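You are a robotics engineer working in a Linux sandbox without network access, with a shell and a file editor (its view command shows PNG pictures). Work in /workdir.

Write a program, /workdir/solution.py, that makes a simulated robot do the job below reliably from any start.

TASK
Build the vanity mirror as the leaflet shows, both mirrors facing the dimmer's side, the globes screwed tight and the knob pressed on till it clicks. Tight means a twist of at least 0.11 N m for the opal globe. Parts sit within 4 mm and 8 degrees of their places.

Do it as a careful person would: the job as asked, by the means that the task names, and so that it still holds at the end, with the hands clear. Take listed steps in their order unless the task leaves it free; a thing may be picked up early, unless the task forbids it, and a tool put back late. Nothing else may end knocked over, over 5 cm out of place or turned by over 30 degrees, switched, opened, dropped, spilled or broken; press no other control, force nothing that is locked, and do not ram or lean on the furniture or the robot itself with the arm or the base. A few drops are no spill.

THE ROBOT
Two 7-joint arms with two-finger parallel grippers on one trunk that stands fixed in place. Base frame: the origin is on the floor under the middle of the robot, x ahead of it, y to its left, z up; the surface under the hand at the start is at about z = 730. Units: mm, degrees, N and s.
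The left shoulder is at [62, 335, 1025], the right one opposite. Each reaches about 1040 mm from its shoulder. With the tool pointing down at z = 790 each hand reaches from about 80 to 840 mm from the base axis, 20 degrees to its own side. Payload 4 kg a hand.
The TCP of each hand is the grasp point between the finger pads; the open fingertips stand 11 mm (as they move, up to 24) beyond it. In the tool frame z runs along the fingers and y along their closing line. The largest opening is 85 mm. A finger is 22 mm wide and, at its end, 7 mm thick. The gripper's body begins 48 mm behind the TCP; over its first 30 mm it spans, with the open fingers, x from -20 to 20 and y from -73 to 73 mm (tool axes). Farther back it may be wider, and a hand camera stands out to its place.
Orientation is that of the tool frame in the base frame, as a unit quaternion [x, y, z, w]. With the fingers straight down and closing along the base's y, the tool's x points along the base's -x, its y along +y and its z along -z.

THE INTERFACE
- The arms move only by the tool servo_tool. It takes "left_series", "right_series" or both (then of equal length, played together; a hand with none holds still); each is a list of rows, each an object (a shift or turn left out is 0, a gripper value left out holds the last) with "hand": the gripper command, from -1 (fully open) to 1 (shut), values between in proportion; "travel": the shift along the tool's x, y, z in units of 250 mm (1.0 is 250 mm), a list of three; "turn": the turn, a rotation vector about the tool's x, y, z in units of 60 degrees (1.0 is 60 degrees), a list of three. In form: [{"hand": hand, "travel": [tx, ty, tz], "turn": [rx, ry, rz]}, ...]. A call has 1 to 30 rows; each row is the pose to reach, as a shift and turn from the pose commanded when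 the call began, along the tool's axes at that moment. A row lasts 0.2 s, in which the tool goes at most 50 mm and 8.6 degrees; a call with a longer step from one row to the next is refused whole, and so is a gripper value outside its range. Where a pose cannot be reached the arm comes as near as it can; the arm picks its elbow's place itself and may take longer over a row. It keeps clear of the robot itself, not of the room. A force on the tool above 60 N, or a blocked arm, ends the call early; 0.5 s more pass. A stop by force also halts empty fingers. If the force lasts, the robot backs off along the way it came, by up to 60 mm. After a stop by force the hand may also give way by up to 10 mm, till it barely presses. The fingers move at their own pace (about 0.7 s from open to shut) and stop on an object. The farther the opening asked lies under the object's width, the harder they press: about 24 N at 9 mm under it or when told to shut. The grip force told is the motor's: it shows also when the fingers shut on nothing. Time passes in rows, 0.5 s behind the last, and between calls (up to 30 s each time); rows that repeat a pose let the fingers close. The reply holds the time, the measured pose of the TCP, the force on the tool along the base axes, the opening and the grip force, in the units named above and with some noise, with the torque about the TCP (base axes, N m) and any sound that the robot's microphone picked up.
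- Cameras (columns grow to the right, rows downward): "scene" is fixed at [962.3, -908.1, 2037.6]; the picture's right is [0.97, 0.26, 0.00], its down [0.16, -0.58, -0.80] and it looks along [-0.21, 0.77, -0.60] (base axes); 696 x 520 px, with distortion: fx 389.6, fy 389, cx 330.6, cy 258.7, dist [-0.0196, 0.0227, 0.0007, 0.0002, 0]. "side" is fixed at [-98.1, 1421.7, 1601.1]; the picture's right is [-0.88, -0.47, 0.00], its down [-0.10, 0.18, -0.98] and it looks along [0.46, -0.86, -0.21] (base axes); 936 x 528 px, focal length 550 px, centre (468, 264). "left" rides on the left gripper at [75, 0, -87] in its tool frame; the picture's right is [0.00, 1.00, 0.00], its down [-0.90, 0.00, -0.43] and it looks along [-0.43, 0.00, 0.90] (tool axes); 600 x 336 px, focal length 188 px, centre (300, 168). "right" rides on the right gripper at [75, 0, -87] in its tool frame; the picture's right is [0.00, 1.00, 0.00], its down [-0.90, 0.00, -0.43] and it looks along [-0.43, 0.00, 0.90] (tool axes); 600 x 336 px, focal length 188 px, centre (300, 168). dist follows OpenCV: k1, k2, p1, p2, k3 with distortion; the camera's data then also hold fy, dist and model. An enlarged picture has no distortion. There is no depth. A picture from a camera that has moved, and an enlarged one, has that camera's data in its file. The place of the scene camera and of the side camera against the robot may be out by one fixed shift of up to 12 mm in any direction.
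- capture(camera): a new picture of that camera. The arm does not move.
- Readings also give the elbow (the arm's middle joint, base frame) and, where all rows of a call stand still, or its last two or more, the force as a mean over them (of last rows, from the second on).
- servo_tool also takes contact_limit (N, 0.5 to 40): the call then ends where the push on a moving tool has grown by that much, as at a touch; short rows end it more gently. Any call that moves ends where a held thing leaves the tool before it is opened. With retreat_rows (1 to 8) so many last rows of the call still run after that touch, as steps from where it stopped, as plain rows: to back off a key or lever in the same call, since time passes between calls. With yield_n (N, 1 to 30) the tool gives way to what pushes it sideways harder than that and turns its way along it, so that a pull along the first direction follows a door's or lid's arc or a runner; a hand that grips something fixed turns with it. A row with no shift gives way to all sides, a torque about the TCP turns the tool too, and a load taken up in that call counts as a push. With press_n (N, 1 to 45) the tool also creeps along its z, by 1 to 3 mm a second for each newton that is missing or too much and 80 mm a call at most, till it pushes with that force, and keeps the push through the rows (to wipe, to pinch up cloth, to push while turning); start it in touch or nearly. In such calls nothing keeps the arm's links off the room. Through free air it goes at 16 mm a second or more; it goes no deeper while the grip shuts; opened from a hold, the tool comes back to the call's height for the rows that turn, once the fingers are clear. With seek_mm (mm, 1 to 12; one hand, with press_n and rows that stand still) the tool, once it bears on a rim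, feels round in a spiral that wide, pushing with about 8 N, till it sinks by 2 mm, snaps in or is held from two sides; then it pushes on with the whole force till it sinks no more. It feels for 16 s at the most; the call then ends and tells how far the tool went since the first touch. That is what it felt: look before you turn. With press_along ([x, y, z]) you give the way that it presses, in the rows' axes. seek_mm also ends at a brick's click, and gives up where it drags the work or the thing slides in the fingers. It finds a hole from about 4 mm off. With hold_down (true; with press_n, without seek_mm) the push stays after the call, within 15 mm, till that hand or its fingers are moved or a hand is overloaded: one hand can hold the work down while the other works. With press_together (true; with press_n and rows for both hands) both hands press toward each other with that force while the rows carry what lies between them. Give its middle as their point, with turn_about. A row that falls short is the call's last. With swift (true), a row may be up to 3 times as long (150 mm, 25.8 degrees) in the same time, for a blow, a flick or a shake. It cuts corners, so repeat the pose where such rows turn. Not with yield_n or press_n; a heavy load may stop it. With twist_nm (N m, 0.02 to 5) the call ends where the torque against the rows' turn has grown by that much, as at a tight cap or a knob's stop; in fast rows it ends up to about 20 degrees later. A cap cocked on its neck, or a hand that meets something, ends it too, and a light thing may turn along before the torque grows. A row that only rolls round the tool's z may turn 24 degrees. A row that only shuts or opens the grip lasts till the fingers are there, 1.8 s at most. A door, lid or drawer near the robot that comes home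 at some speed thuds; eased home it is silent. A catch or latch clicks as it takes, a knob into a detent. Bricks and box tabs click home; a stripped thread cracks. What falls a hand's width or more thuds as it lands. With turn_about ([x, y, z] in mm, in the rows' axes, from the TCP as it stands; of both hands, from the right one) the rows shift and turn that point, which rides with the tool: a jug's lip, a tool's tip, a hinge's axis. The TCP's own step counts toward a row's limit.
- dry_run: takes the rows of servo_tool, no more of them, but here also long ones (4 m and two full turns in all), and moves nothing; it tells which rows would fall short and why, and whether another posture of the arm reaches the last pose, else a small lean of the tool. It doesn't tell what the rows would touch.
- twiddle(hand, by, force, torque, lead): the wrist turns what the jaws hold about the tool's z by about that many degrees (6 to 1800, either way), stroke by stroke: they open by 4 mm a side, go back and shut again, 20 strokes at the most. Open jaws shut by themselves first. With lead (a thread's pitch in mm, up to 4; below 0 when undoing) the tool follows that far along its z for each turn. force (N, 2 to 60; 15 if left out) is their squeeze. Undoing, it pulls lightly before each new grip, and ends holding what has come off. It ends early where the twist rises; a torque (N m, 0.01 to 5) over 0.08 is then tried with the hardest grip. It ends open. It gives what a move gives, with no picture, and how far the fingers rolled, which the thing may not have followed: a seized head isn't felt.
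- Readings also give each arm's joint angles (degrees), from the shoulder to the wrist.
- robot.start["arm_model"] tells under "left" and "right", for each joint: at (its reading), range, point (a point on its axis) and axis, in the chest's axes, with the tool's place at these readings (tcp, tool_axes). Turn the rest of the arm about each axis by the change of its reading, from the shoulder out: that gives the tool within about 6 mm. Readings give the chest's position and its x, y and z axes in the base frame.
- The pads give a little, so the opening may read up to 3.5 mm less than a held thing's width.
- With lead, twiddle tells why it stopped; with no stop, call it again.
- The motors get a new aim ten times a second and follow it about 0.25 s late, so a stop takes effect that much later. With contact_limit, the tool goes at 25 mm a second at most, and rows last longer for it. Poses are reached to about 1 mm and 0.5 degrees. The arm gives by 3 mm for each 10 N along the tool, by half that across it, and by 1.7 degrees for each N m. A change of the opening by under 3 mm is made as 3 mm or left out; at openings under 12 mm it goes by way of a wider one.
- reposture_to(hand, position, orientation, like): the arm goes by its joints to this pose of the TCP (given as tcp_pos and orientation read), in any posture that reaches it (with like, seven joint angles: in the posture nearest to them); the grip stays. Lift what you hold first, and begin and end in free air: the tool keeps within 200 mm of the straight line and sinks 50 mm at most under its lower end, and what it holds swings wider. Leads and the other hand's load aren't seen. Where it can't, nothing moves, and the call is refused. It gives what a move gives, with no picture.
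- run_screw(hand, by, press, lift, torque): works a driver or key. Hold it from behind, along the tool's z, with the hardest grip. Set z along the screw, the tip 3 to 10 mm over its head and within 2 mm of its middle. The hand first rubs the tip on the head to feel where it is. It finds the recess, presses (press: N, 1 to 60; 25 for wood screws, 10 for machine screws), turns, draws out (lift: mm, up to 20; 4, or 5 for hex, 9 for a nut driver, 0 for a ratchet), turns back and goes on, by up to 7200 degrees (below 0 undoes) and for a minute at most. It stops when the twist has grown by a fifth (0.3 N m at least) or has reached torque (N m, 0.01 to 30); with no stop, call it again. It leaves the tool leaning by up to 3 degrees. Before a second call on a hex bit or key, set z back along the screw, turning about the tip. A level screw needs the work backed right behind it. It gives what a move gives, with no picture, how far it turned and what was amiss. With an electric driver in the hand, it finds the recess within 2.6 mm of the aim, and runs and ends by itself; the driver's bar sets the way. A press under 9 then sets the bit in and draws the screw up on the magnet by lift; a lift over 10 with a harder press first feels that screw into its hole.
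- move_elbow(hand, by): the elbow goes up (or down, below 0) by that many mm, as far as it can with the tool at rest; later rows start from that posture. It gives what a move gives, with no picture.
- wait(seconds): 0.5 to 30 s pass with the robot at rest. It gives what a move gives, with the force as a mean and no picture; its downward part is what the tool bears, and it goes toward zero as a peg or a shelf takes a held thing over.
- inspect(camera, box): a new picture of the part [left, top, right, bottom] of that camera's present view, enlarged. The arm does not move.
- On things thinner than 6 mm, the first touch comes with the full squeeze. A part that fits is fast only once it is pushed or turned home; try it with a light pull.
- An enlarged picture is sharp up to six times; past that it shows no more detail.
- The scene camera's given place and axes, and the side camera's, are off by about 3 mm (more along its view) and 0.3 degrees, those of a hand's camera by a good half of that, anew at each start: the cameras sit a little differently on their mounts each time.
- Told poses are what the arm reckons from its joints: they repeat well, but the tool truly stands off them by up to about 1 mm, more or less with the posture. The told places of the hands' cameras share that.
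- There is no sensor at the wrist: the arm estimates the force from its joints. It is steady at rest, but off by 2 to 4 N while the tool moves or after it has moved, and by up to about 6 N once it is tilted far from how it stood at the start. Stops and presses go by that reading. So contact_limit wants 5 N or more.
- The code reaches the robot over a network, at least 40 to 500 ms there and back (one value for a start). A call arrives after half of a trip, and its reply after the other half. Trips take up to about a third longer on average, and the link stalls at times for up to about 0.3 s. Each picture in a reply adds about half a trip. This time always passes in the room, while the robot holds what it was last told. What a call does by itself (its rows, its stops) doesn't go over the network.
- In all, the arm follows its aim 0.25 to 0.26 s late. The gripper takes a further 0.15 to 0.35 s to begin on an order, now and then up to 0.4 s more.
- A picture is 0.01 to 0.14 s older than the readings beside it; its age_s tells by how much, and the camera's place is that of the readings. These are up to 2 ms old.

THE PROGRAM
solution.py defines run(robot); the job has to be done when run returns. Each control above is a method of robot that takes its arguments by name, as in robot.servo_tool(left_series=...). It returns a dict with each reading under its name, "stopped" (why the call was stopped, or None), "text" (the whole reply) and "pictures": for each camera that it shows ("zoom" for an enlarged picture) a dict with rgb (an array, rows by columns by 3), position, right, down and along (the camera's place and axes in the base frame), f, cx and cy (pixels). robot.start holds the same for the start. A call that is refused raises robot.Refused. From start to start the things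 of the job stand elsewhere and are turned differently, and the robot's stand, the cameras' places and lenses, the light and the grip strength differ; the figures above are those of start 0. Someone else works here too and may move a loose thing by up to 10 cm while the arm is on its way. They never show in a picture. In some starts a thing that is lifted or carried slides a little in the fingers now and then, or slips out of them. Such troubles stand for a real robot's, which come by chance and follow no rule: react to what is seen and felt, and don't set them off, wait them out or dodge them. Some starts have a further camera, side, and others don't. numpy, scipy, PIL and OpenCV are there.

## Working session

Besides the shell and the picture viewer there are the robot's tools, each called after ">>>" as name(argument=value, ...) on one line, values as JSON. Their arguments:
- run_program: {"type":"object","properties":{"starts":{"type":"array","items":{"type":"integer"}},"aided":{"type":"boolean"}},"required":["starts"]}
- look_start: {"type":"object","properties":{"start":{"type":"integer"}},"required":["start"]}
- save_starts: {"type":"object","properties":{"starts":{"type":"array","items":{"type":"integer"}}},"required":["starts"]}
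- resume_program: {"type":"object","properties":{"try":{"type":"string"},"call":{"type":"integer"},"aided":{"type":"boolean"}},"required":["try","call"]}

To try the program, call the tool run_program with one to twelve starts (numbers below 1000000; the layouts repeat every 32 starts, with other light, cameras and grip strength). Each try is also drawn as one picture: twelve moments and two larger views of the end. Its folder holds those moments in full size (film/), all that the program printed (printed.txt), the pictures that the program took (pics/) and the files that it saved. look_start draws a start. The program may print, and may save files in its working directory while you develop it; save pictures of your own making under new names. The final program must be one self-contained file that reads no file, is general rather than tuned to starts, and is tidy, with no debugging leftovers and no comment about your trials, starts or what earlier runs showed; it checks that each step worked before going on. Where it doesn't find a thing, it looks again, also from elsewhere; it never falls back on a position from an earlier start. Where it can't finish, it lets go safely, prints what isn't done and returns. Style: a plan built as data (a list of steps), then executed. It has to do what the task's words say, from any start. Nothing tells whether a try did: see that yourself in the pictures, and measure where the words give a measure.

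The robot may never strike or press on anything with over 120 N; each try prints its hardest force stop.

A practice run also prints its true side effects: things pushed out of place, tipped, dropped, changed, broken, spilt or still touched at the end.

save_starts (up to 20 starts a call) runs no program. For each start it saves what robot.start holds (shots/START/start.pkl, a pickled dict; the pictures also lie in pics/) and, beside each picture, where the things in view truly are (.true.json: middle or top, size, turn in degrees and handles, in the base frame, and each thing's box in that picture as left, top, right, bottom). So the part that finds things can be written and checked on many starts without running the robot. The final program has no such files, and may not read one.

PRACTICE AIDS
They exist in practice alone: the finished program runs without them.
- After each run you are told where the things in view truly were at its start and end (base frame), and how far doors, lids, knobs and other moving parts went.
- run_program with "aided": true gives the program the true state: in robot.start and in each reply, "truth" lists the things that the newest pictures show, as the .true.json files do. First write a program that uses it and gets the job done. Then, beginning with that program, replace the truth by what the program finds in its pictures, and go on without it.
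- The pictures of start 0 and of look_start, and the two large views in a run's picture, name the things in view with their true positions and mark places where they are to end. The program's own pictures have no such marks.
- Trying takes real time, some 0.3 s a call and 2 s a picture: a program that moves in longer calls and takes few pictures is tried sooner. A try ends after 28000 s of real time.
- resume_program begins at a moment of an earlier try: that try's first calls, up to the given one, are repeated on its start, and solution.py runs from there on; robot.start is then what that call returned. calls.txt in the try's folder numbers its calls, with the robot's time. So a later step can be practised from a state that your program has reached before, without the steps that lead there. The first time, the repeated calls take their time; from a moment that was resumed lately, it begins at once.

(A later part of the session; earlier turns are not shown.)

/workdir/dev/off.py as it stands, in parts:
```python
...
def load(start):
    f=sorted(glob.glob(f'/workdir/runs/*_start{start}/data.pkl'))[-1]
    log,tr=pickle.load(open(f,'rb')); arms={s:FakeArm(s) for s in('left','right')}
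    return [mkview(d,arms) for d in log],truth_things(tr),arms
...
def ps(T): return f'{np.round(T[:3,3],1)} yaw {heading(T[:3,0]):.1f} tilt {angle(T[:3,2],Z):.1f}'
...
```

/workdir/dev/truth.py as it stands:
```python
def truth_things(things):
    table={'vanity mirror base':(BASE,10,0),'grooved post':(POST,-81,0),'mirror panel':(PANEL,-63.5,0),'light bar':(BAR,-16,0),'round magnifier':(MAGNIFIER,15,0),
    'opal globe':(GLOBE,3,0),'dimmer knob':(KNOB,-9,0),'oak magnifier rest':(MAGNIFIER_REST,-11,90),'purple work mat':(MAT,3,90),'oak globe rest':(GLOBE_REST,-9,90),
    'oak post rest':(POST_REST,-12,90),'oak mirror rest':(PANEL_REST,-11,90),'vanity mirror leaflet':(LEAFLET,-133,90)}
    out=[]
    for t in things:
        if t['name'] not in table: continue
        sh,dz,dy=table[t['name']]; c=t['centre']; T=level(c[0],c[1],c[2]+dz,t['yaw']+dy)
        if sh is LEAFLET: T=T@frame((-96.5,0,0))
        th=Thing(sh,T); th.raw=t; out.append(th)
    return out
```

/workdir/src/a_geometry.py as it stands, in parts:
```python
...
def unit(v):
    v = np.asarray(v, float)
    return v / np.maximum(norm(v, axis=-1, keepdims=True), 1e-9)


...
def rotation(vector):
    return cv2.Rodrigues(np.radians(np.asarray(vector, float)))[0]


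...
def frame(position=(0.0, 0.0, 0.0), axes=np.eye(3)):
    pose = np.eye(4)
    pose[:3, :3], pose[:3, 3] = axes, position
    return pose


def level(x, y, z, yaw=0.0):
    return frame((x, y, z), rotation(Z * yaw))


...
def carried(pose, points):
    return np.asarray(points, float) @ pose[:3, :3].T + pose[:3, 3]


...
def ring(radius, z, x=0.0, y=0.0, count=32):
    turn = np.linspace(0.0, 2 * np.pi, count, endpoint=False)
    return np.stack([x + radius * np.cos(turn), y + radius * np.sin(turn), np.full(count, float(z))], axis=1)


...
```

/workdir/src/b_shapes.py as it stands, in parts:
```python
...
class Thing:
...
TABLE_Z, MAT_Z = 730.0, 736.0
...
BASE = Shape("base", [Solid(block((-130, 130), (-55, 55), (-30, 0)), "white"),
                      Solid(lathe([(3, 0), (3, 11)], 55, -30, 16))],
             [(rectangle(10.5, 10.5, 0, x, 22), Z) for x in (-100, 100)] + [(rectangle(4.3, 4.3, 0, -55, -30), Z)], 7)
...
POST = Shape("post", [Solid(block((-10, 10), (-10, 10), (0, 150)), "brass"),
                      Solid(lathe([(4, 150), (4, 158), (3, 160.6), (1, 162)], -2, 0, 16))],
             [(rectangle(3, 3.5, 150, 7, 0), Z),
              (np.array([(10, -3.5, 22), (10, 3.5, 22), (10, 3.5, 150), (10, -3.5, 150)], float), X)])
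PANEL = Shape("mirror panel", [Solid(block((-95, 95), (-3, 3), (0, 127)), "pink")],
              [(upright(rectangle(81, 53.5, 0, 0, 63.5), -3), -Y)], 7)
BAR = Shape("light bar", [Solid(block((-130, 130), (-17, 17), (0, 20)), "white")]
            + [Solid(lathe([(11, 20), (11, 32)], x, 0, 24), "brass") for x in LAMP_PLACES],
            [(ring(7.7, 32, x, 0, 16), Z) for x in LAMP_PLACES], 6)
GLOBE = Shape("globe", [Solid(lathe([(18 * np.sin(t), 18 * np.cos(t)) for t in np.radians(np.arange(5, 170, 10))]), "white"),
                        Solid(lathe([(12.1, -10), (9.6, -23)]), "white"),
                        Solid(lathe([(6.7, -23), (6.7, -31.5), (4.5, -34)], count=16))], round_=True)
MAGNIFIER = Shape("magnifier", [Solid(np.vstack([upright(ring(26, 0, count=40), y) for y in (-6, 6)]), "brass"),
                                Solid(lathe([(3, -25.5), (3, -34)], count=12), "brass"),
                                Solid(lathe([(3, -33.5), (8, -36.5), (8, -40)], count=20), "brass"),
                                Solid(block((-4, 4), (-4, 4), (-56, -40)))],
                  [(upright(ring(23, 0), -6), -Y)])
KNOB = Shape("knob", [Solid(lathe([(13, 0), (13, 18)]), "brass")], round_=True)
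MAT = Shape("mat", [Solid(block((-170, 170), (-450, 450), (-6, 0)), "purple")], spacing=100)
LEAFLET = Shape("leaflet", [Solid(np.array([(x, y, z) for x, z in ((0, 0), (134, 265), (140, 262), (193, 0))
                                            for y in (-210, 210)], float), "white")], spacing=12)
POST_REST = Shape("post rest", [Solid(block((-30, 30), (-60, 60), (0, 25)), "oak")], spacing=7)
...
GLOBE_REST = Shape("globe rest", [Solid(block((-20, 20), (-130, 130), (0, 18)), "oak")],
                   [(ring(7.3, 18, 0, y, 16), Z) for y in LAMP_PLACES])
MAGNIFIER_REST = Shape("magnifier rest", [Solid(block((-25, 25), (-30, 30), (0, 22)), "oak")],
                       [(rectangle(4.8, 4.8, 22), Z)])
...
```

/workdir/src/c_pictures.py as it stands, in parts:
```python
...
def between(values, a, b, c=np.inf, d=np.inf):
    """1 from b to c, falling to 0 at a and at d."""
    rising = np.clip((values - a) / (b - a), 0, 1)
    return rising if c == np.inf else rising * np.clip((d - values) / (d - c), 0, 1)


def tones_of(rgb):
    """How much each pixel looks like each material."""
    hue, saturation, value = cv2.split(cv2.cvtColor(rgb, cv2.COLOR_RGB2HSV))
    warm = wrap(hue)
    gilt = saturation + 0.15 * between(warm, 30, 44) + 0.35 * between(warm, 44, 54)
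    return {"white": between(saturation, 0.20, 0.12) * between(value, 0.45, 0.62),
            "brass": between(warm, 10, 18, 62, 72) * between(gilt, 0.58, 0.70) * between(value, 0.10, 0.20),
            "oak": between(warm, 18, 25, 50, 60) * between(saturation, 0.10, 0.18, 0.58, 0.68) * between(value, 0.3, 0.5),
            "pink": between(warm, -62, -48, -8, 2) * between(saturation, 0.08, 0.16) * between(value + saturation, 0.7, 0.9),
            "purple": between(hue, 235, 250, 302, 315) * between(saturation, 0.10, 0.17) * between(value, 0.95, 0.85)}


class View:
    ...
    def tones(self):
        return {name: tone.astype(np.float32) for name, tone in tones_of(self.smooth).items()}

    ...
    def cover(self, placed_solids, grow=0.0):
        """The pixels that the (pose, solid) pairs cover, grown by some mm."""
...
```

View /workdir/pics/m1.png

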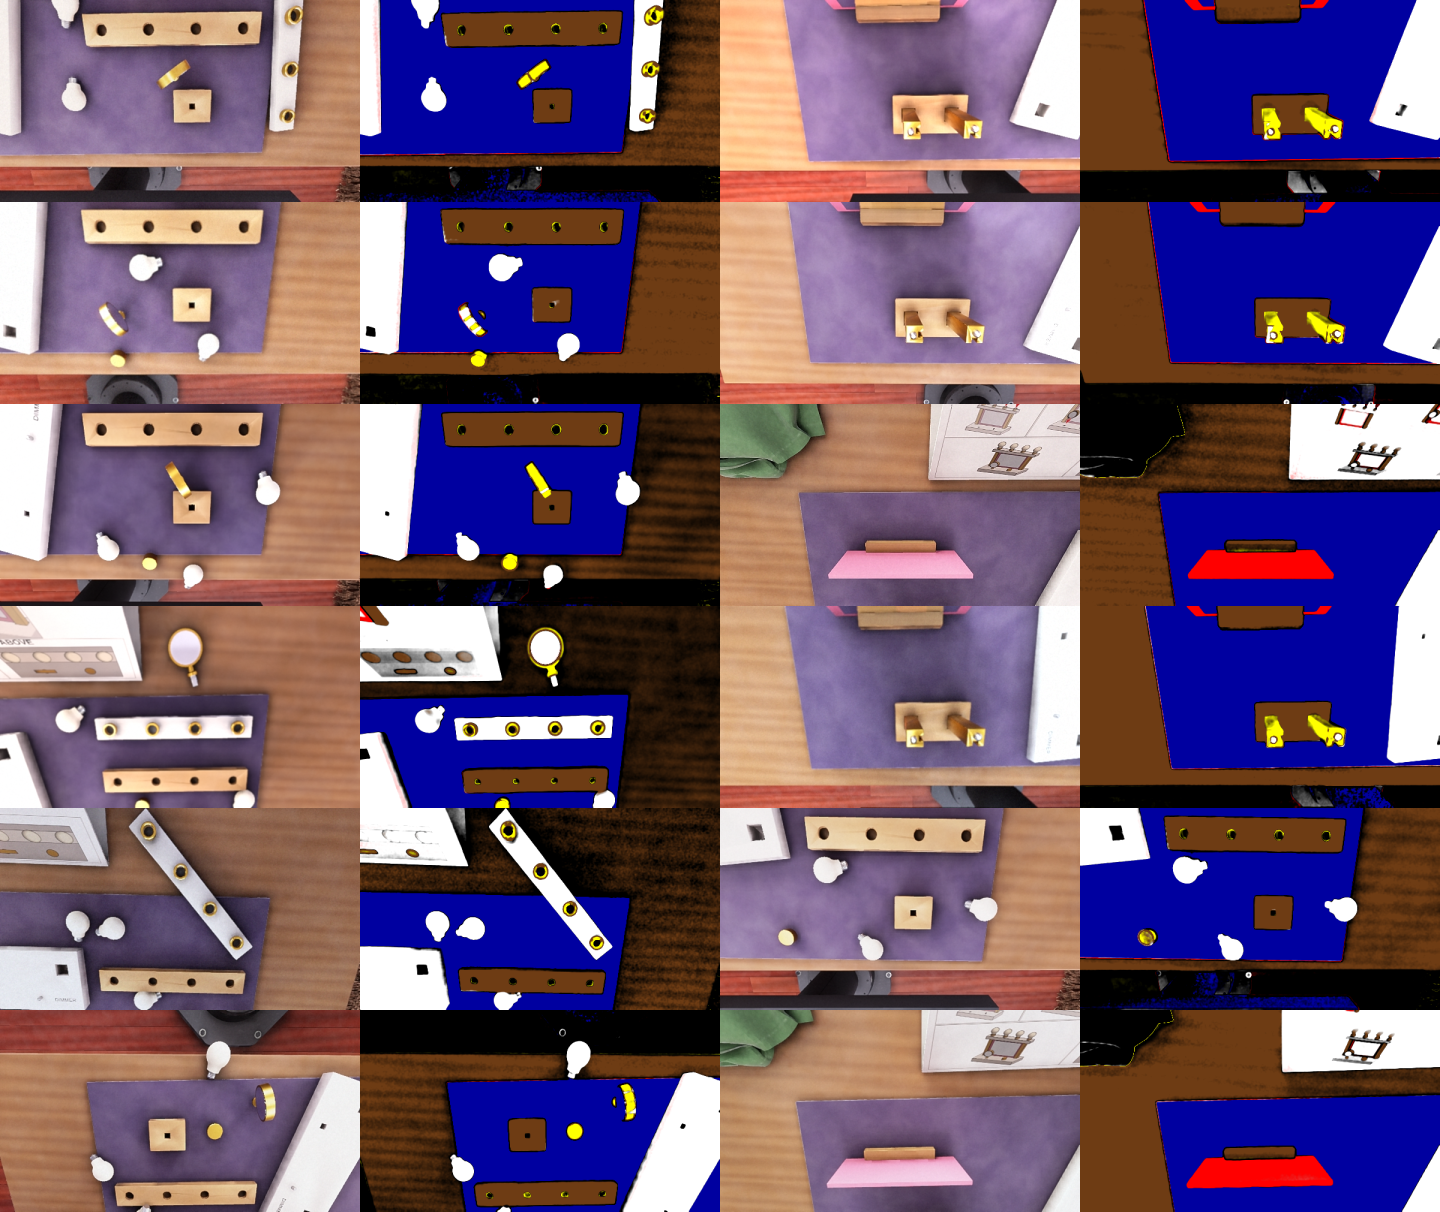

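```bash
cd /workdir && export PYTHONPATH=$PYTHONPATH:/workdir/dev && python - <<'E'
s=open('src/c_pictures.py').read()
s=s.replace("gilt = saturation + 0.15 * between(warm, 30, 44) + 0.35 * between(warm, 44, 54)","gilt = saturation + 0.2 * between(warm, 30, 43) + 0.3 * between(warm, 42, 52)\n    glare = 0.5 * between(rgb.min(axis=2), 0.88, 0.96)")
s=s.replace('''"brass": between(warm, 10, 18, 62, 72) * between(gilt, 0.58, 0.70) * between(value, 0.10, 0.20),''','''"brass": np.maximum(between(warm, 10, 18, 62, 72) * between(gilt, 0.58, 0.70) * between(value, 0.1, 0.2), glare),''')
open('src/c_pictures.py','w').write(s)
E
cat > src/h_finding.py <<'E'

# ---------------------------------------------------------------- finding things

@dataclass
class Lie:
    """A way in which a thing can rest: its turn from upright, its origin's height and the yaw after which it looks the same."""
    turn: tuple
    height: float
    period: float

    def pose(self, x, y, floor, yaw):
        return level(x, y, floor + self.height, yaw) @ frame(axes=rotation(self.turn))


UP = (0, 0, 0)
USUAL_LIES = {BASE: [Lie(UP, 30, 180)], LEAFLET: [Lie(UP, 0, 360)], BAR: [Lie(UP, 0, 180)],
              POST: [Lie(UP, 5, 90)], PANEL: [Lie(UP, 5, 180)],
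              POST_REST: [Lie(UP, 0, 180)], GLOBE_REST: [Lie(UP, 0, 180)], MAGNIFIER_REST: [Lie(UP, 0, 180)],
              GLOBE: [Lie((0, 70.5, 0), 18, 360), Lie(UP, 41.5, 0)],
              MAGNIFIER: [Lie(UP, 56, 180), Lie((87, 0, 0), 6.5, 360), Lie(UP, 62, 180)], KNOB: [Lie(UP, 0, 0)]}
FALLEN_LIES = {BAR: [Lie((90, 0, 0), 17, 360)], POST: [Lie((90, 0, 0), 10, 180)], PANEL: [Lie((90, 0, 0), 3, 180)],
               KNOB: [Lie((90, 0, 0), 13, 180)]}


def turned_about(shape, vector):
    """The change of pose that turns a thing about the middle of its main piece."""
    centre = shape.solids[0].centre
    return frame(centre - rotation(vector) @ centre, rotation(vector))


LOOKALIKES = {BASE: [Z * 180], PANEL: [Z * 180], MAGNIFIER: [Z * 180], POST: [Z * 90, Z * 180, Z * 270]}


class Chart:
    """Views laid over each other: how much each spot over the table looks like each material."""

    LOW, PITCH, SIZE = np.array([-40.0, -800.0, 733.0]), np.array([3.0, 3.0, 6.0]), (390, 560, 30)

    def __init__(self, views):
        self.views = views
        names = list(views[0].tones)
        sums = np.zeros((self.SIZE[2], *self.SIZE[:2], len(names) + 1), np.float32)
        for view in views:
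            camera = view.camera
            lens = np.array([(view.f, 0, view.middle[0]), (0, view.f, view.middle[1]), (0, 0, 1)]) @ camera[:3, :3].T
            rows, columns = np.indices(view.rgb.shape[:2])
            steep = -unit(np.dstack([columns, rows, np.ones(rows.shape)]) @ inv(lens).T)[..., 2]
            weight = np.maximum(steep, 0) ** 8 * ~view.cover([(view.tool, solid) for solid in view.fingers], 3)
            layers = np.dstack([view.tones[name] * weight for name in names] + [weight]).astype(np.float32)
            layers = cv2.GaussianBlur(layers, (0, 0), 0.8 * view.f / norm(camera[2, 3] - MAT_Z))
            for k in range(self.SIZE[2]):
                corner = self.LOW + k * self.PITCH * Z - camera[:3, 3]
                if corner[2] < -60:
                    sums[k] += cv2.warpPerspective(layers, lens @ np.column_stack([self.PITCH * Y, self.PITCH * X, corner]),
                                                   self.SIZE[1::-1], flags=cv2.INTER_LINEAR | cv2.WARP_INVERSE_MAP)
        self.tones = {name: sums[..., k] / (sums[..., -1] + 1e-4) for k, name in enumerate(names)}

    def mat(self):
        purple = cv2.morphologyEx((self.tones["purple"][0] > 0.5).astype(np.uint8), cv2.MORPH_OPEN, np.ones((5, 5)))
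        _, labels, facts, _ = cv2.connectedComponentsWithStats(purple)
        large = np.flatnonzero(facts[1:, cv2.CC_STAT_AREA] * self.PITCH[0] ** 2 > 8000) + 1
        if len(large) == 0:
            return None
        middle, size, turn = cv2.minAreaRect((np.argwhere(np.isin(labels, large)) * self.PITCH[:2] + self.LOW[:2]).astype(np.float32))
        return Thing(MAT, level(*middle, MAT_Z, (turn + 90 * (size[0] > size[1]) + 90) % 180 - 90))

    @staticmethod
    def probes(shape, lie):
        """Points just inside the thing, by material, and upright pairs of points just outside it."""
        pose = lie.pose(0, 0, 0, 0)
        solids = [solid for solid in shape.solids if solid.tone]
        footprint = carried(pose, np.vstack([solid.corners for solid in solids]))[:, :2].astype(np.float32)
        margin = np.clip(0.17 * min(cv2.minAreaRect(footprint)[1]), 3.5, 9.0)
        inner = []
        for solid in solids:
            ends = solid.ends[solid.sharp] if solid.sharp.sum() > 5 else solid.ends
            lengths = np.cumsum(norm(ends[:, 1] - ends[:, 0], axis=1))
            marks = np.interp(np.linspace(0, lengths[-1], 60 if solid is solids[0] else 10, endpoint=False),
                              [0, *lengths], np.arange(len(ends) + 1))
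            edge, share = marks.astype(int), (marks % 1)[:, None]
            offsets = ends[edge, 0] * (1 - share) + ends[edge, 1] * share - solid.centre
            half = np.abs(solid.corners - solid.centre).max(axis=0)
            points = carried(pose, solid.centre + offsets * np.maximum(1 - min(margin, 5) / half, 0))
            inner += [(solid.tone, point) for point in points if point[2] < 170]
        outline = cv2.convexHull((footprint[:, None] + ring(margin + 1, 0, count=12)[:, :2]).reshape(-1, 2).astype(np.float32))[:, 0]
        outline = np.vstack([outline, outline[:1]])
        lengths = np.cumsum([0, *norm(np.diff(outline, axis=0), axis=1)])
        marks = np.linspace(0, lengths[-1], 24, endpoint=False)
        heights = carried(pose, solids[0].corners)[:, 2]
        outer = [[(np.interp(mark, lengths, outline[:, 0]), np.interp(mark, lengths, outline[:, 1]), z)
                  for z in (heights.min(), min(heights.max(), 170))] for mark in marks]
        return inner, np.array(outer), margin, norm(footprint, axis=1).max()

    def guesses(self, shape, lie, floor, area):
        """The likeliest places for a thing in an area (low and high corner), with their scores."""
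        inner, outer, margin, radius = self.probes(shape, lie)
        stride = int(max(1, margin // 3))
        border = int((radius + margin) / self.PITCH[0]) + 3
        low, high = np.clip((np.array(area) - self.LOW[:2]) / self.PITCH[:2], border, np.array(self.SIZE[:2]) - border).astype(int)
        if np.any(high <= low):
            return []

        def seen(tone, point):
            i, j, k = np.round((point + Z * (floor - self.LOW[2])) / self.PITCH).astype(int)
            return self.tones[tone][min(max(k, 0), self.SIZE[2] - 1), low[0] + i:high[0] + i:stride, low[1] + j:high[1] + j:stride]

        yaws = np.linspace(0, lie.period, int(lie.period / np.degrees(margin / radius)) + 1, endpoint=False)
        scores, tone = [], shape.solids[0].tone
        for turn in (rotation(Z * yaw) for yaw in yaws):
            scores.append(sum(seen(name, turn @ point) for name, point in inner) / len(inner)
                          - sum(np.minimum(seen(tone, turn @ a), seen(tone, turn @ b)) for a, b in outer) / len(outer))
        best, score = np.argmax(scores, axis=0), np.max(scores, axis=0)
        peaks = np.argwhere((score > 0.3) & (score >= cv2.dilate(score, np.ones((7, 7)))))
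        return [(score[i, j], lie.pose(*(self.LOW[:2] + (low + np.array([i, j]) * stride) * self.PITCH[:2]), floor, yaws[best[i, j]]))
                for i, j in peaks]
E
cat > /tmp/t1.py <<'E'
from off import *
for s in map(int,sys.argv[1:]):
    V,T,A=load(s); vs=[v for v in V if v.tag=='survey']
    t0=time.time(); C=Chart(vs); print('start',s,'chart',round(time.time()-t0,1), ps(C.mat().pose), [ps(t.pose) for t in T if t.shape is MAT])
    for sh,lies in USUAL_LIES.items():
        t0=time.time(); G=sorted([g for l in lies for g in C.guesses(sh,l,736,[(150,-600),(900,700)])],key=lambda g:-g[0])
        tr=[t for t in T if t.shape is sh]
        txt=[]
        for sc,p in G[:len(tr)+4]:
            d=min([norm((carried(p,sh.centre)-t.raw['centre'])[:2]) for t in tr]+[999])
            txt.append(f'{sc:.2f}'+(f'[{d:.0f}]' if d<20 else ''))
        print(f'  {sh.name:15}{time.time()-t0:.1f}s n={len(G)}',' '.join(txt))
E
python /tmp/t1.py 1 2 3 7
```

```text
start 1 chart 0.9 [545.5 141.5 736. ] yaw 0.9 tilt 0.0 ['[546. 144. 736.] yaw 1.0 tilt 0.0']
  base           0.1s n=18 0.88[1] 0.63 0.60 0.53 0.49
  leaflet        0.2s n=36 0.63 0.57 0.57 0.56
  light bar      0.4s n=9 0.74[2] 0.49 0.47 0.44 0.41
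  post           0.0s n=5 0.92[3] 0.87[1] 0.41 0.32 0.31
  mirror panel   0.4s n=12 0.74[1] 0.49 0.48[18] 0.46 0.39
  post rest      0.0s n=34 0.80[4] 0.62 0.57 0.56 0.55
  globe rest     0.2s n=52 0.87 0.86 0.86 0.86 0.86
  magnifier rest 0.0s n=51 1.00[1] 0.67 0.66 0.58 0.58
  globe          0.1s n=67 0.98[6] 0.97[1] 0.96[3] 0.93[6] 0.92[3] 0.86 0.85 0.82
  magnifier      0.3s n=26 0.80[4] 0.80 0.79 0.78[2] 0.74
  knob           0.0s n=12 0.71 0.70[1] 0.69 0.64 0.60
start 2 chart 0.8 [429.5  80.2 736. ] yaw 0.5 tilt 0.0 ['[430.  80. 736.] yaw 1.0 tilt 0.0']
  base           0.1s n=17 0.89[6] 0.60 0.50 0.49 0.44
  leaflet        0.2s n=39 0.50 0.48 0.46 0.45 0.43
  light bar      0.4s n=14 0.84[1] 0.56 0.53 0.45 0.43
  post           0.0s n=6 0.88[2] 0.83 0.82[2] 0.60 0.56 0.30
  mirror panel   0.3s n=3 0.50[3] 0.37 0.30
  post rest      0.0s n=30 0.78 0.59 0.57 0.56
  globe rest     0.1s n=54 0.97[4] 0.77 0.59 0.56 0.54
  magnifier rest 0.0s n=56 0.98[2] 0.71 0.63 0.63 0.61
  globe          0.1s n=74 0.98[2] 0.97[3] 0.97[6] 0.95[6] 0.93[7] 0.89 0.87 0.87
  magnifier      0.3s n=54 0.95[1] 0.94[1] 0.77 0.74 0.69
  knob           0.0s n=15 0.99[2] 0.71 0.58 0.54 0.51
start 3 chart 0.5 [600.5  62.5 736. ] yaw 0.0 tilt 0.0 ['[599.  63. 736.] yaw 0.0 tilt 0.0']
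  base           0.1s n=14 0.96[3] 0.59 0.59 0.45 0.44
  leaflet        0.2s n=32 0.57 0.55 0.52 0.51
  light bar      0.4s n=3 0.40 0.33 0.33
  post           0.0s n=4 0.74[2] 0.71[3] 0.34 0.31
  mirror panel   0.3s n=10 0.41[3] 0.41 0.38 0.37 0.35
  post rest      0.0s n=35 0.77[6] 0.58 0.58 0.57 0.56
  globe rest     0.1s n=37 1.00[3] 0.77 0.75 0.74 0.74
  magnifier rest 0.0s n=52 1.00[3] 0.71 0.66 0.66 0.62
  globe          0.1s n=69 1.00[2] 1.00[3] 1.00[3] 0.98[10] 0.98 0.97[2] 0.96[9] 0.83
  magnifier      0.3s n=22 0.75 0.75 0.68 0.67 0.59
  knob           0.0s n=10 0.99[2] 0.57 0.49 0.48 0.41
start 7 chart 0.7 [456.5  19.  736. ] yaw 0.0 tilt 0.0 ['[456.  18. 736.] yaw 0.0 tilt 0.0']
  base           0.1s n=19 0.88[4] 0.51 0.51 0.43 0.41
  leaflet        0.2s n=33 0.55 0.51 0.50 0.49 0.48
  light bar      0.4s n=13 0.64[4] 0.60 0.53 0.48 0.43
  post           0.0s n=22 0.78[2] 0.70[3] 0.58 0.49 0.44 0.43
  mirror panel   0.4s n=14 0.84[3] 0.56 0.52 0.51 0.47
  post rest      0.0s n=31 0.78[6] 0.58 0.58 0.55 0.51
  globe rest     0.2s n=40 0.99[2] 0.85 0.85 0.84 0.84
  magnifier rest 0.0s n=54 0.92[6] 0.71 0.66 0.62 0.58
  globe          0.1s n=69 1.00[5] 1.00[7] 1.00[13] 1.00[3] 0.98[6] 0.96[3] 0.93[17] 0.92
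  magnifier      0.3s n=62 0.91[4] 0.88[4] 0.80 0.79 0.67
  knob           0.0s n=17 0.99[4] 0.65 0.63 0.62 0.54
```

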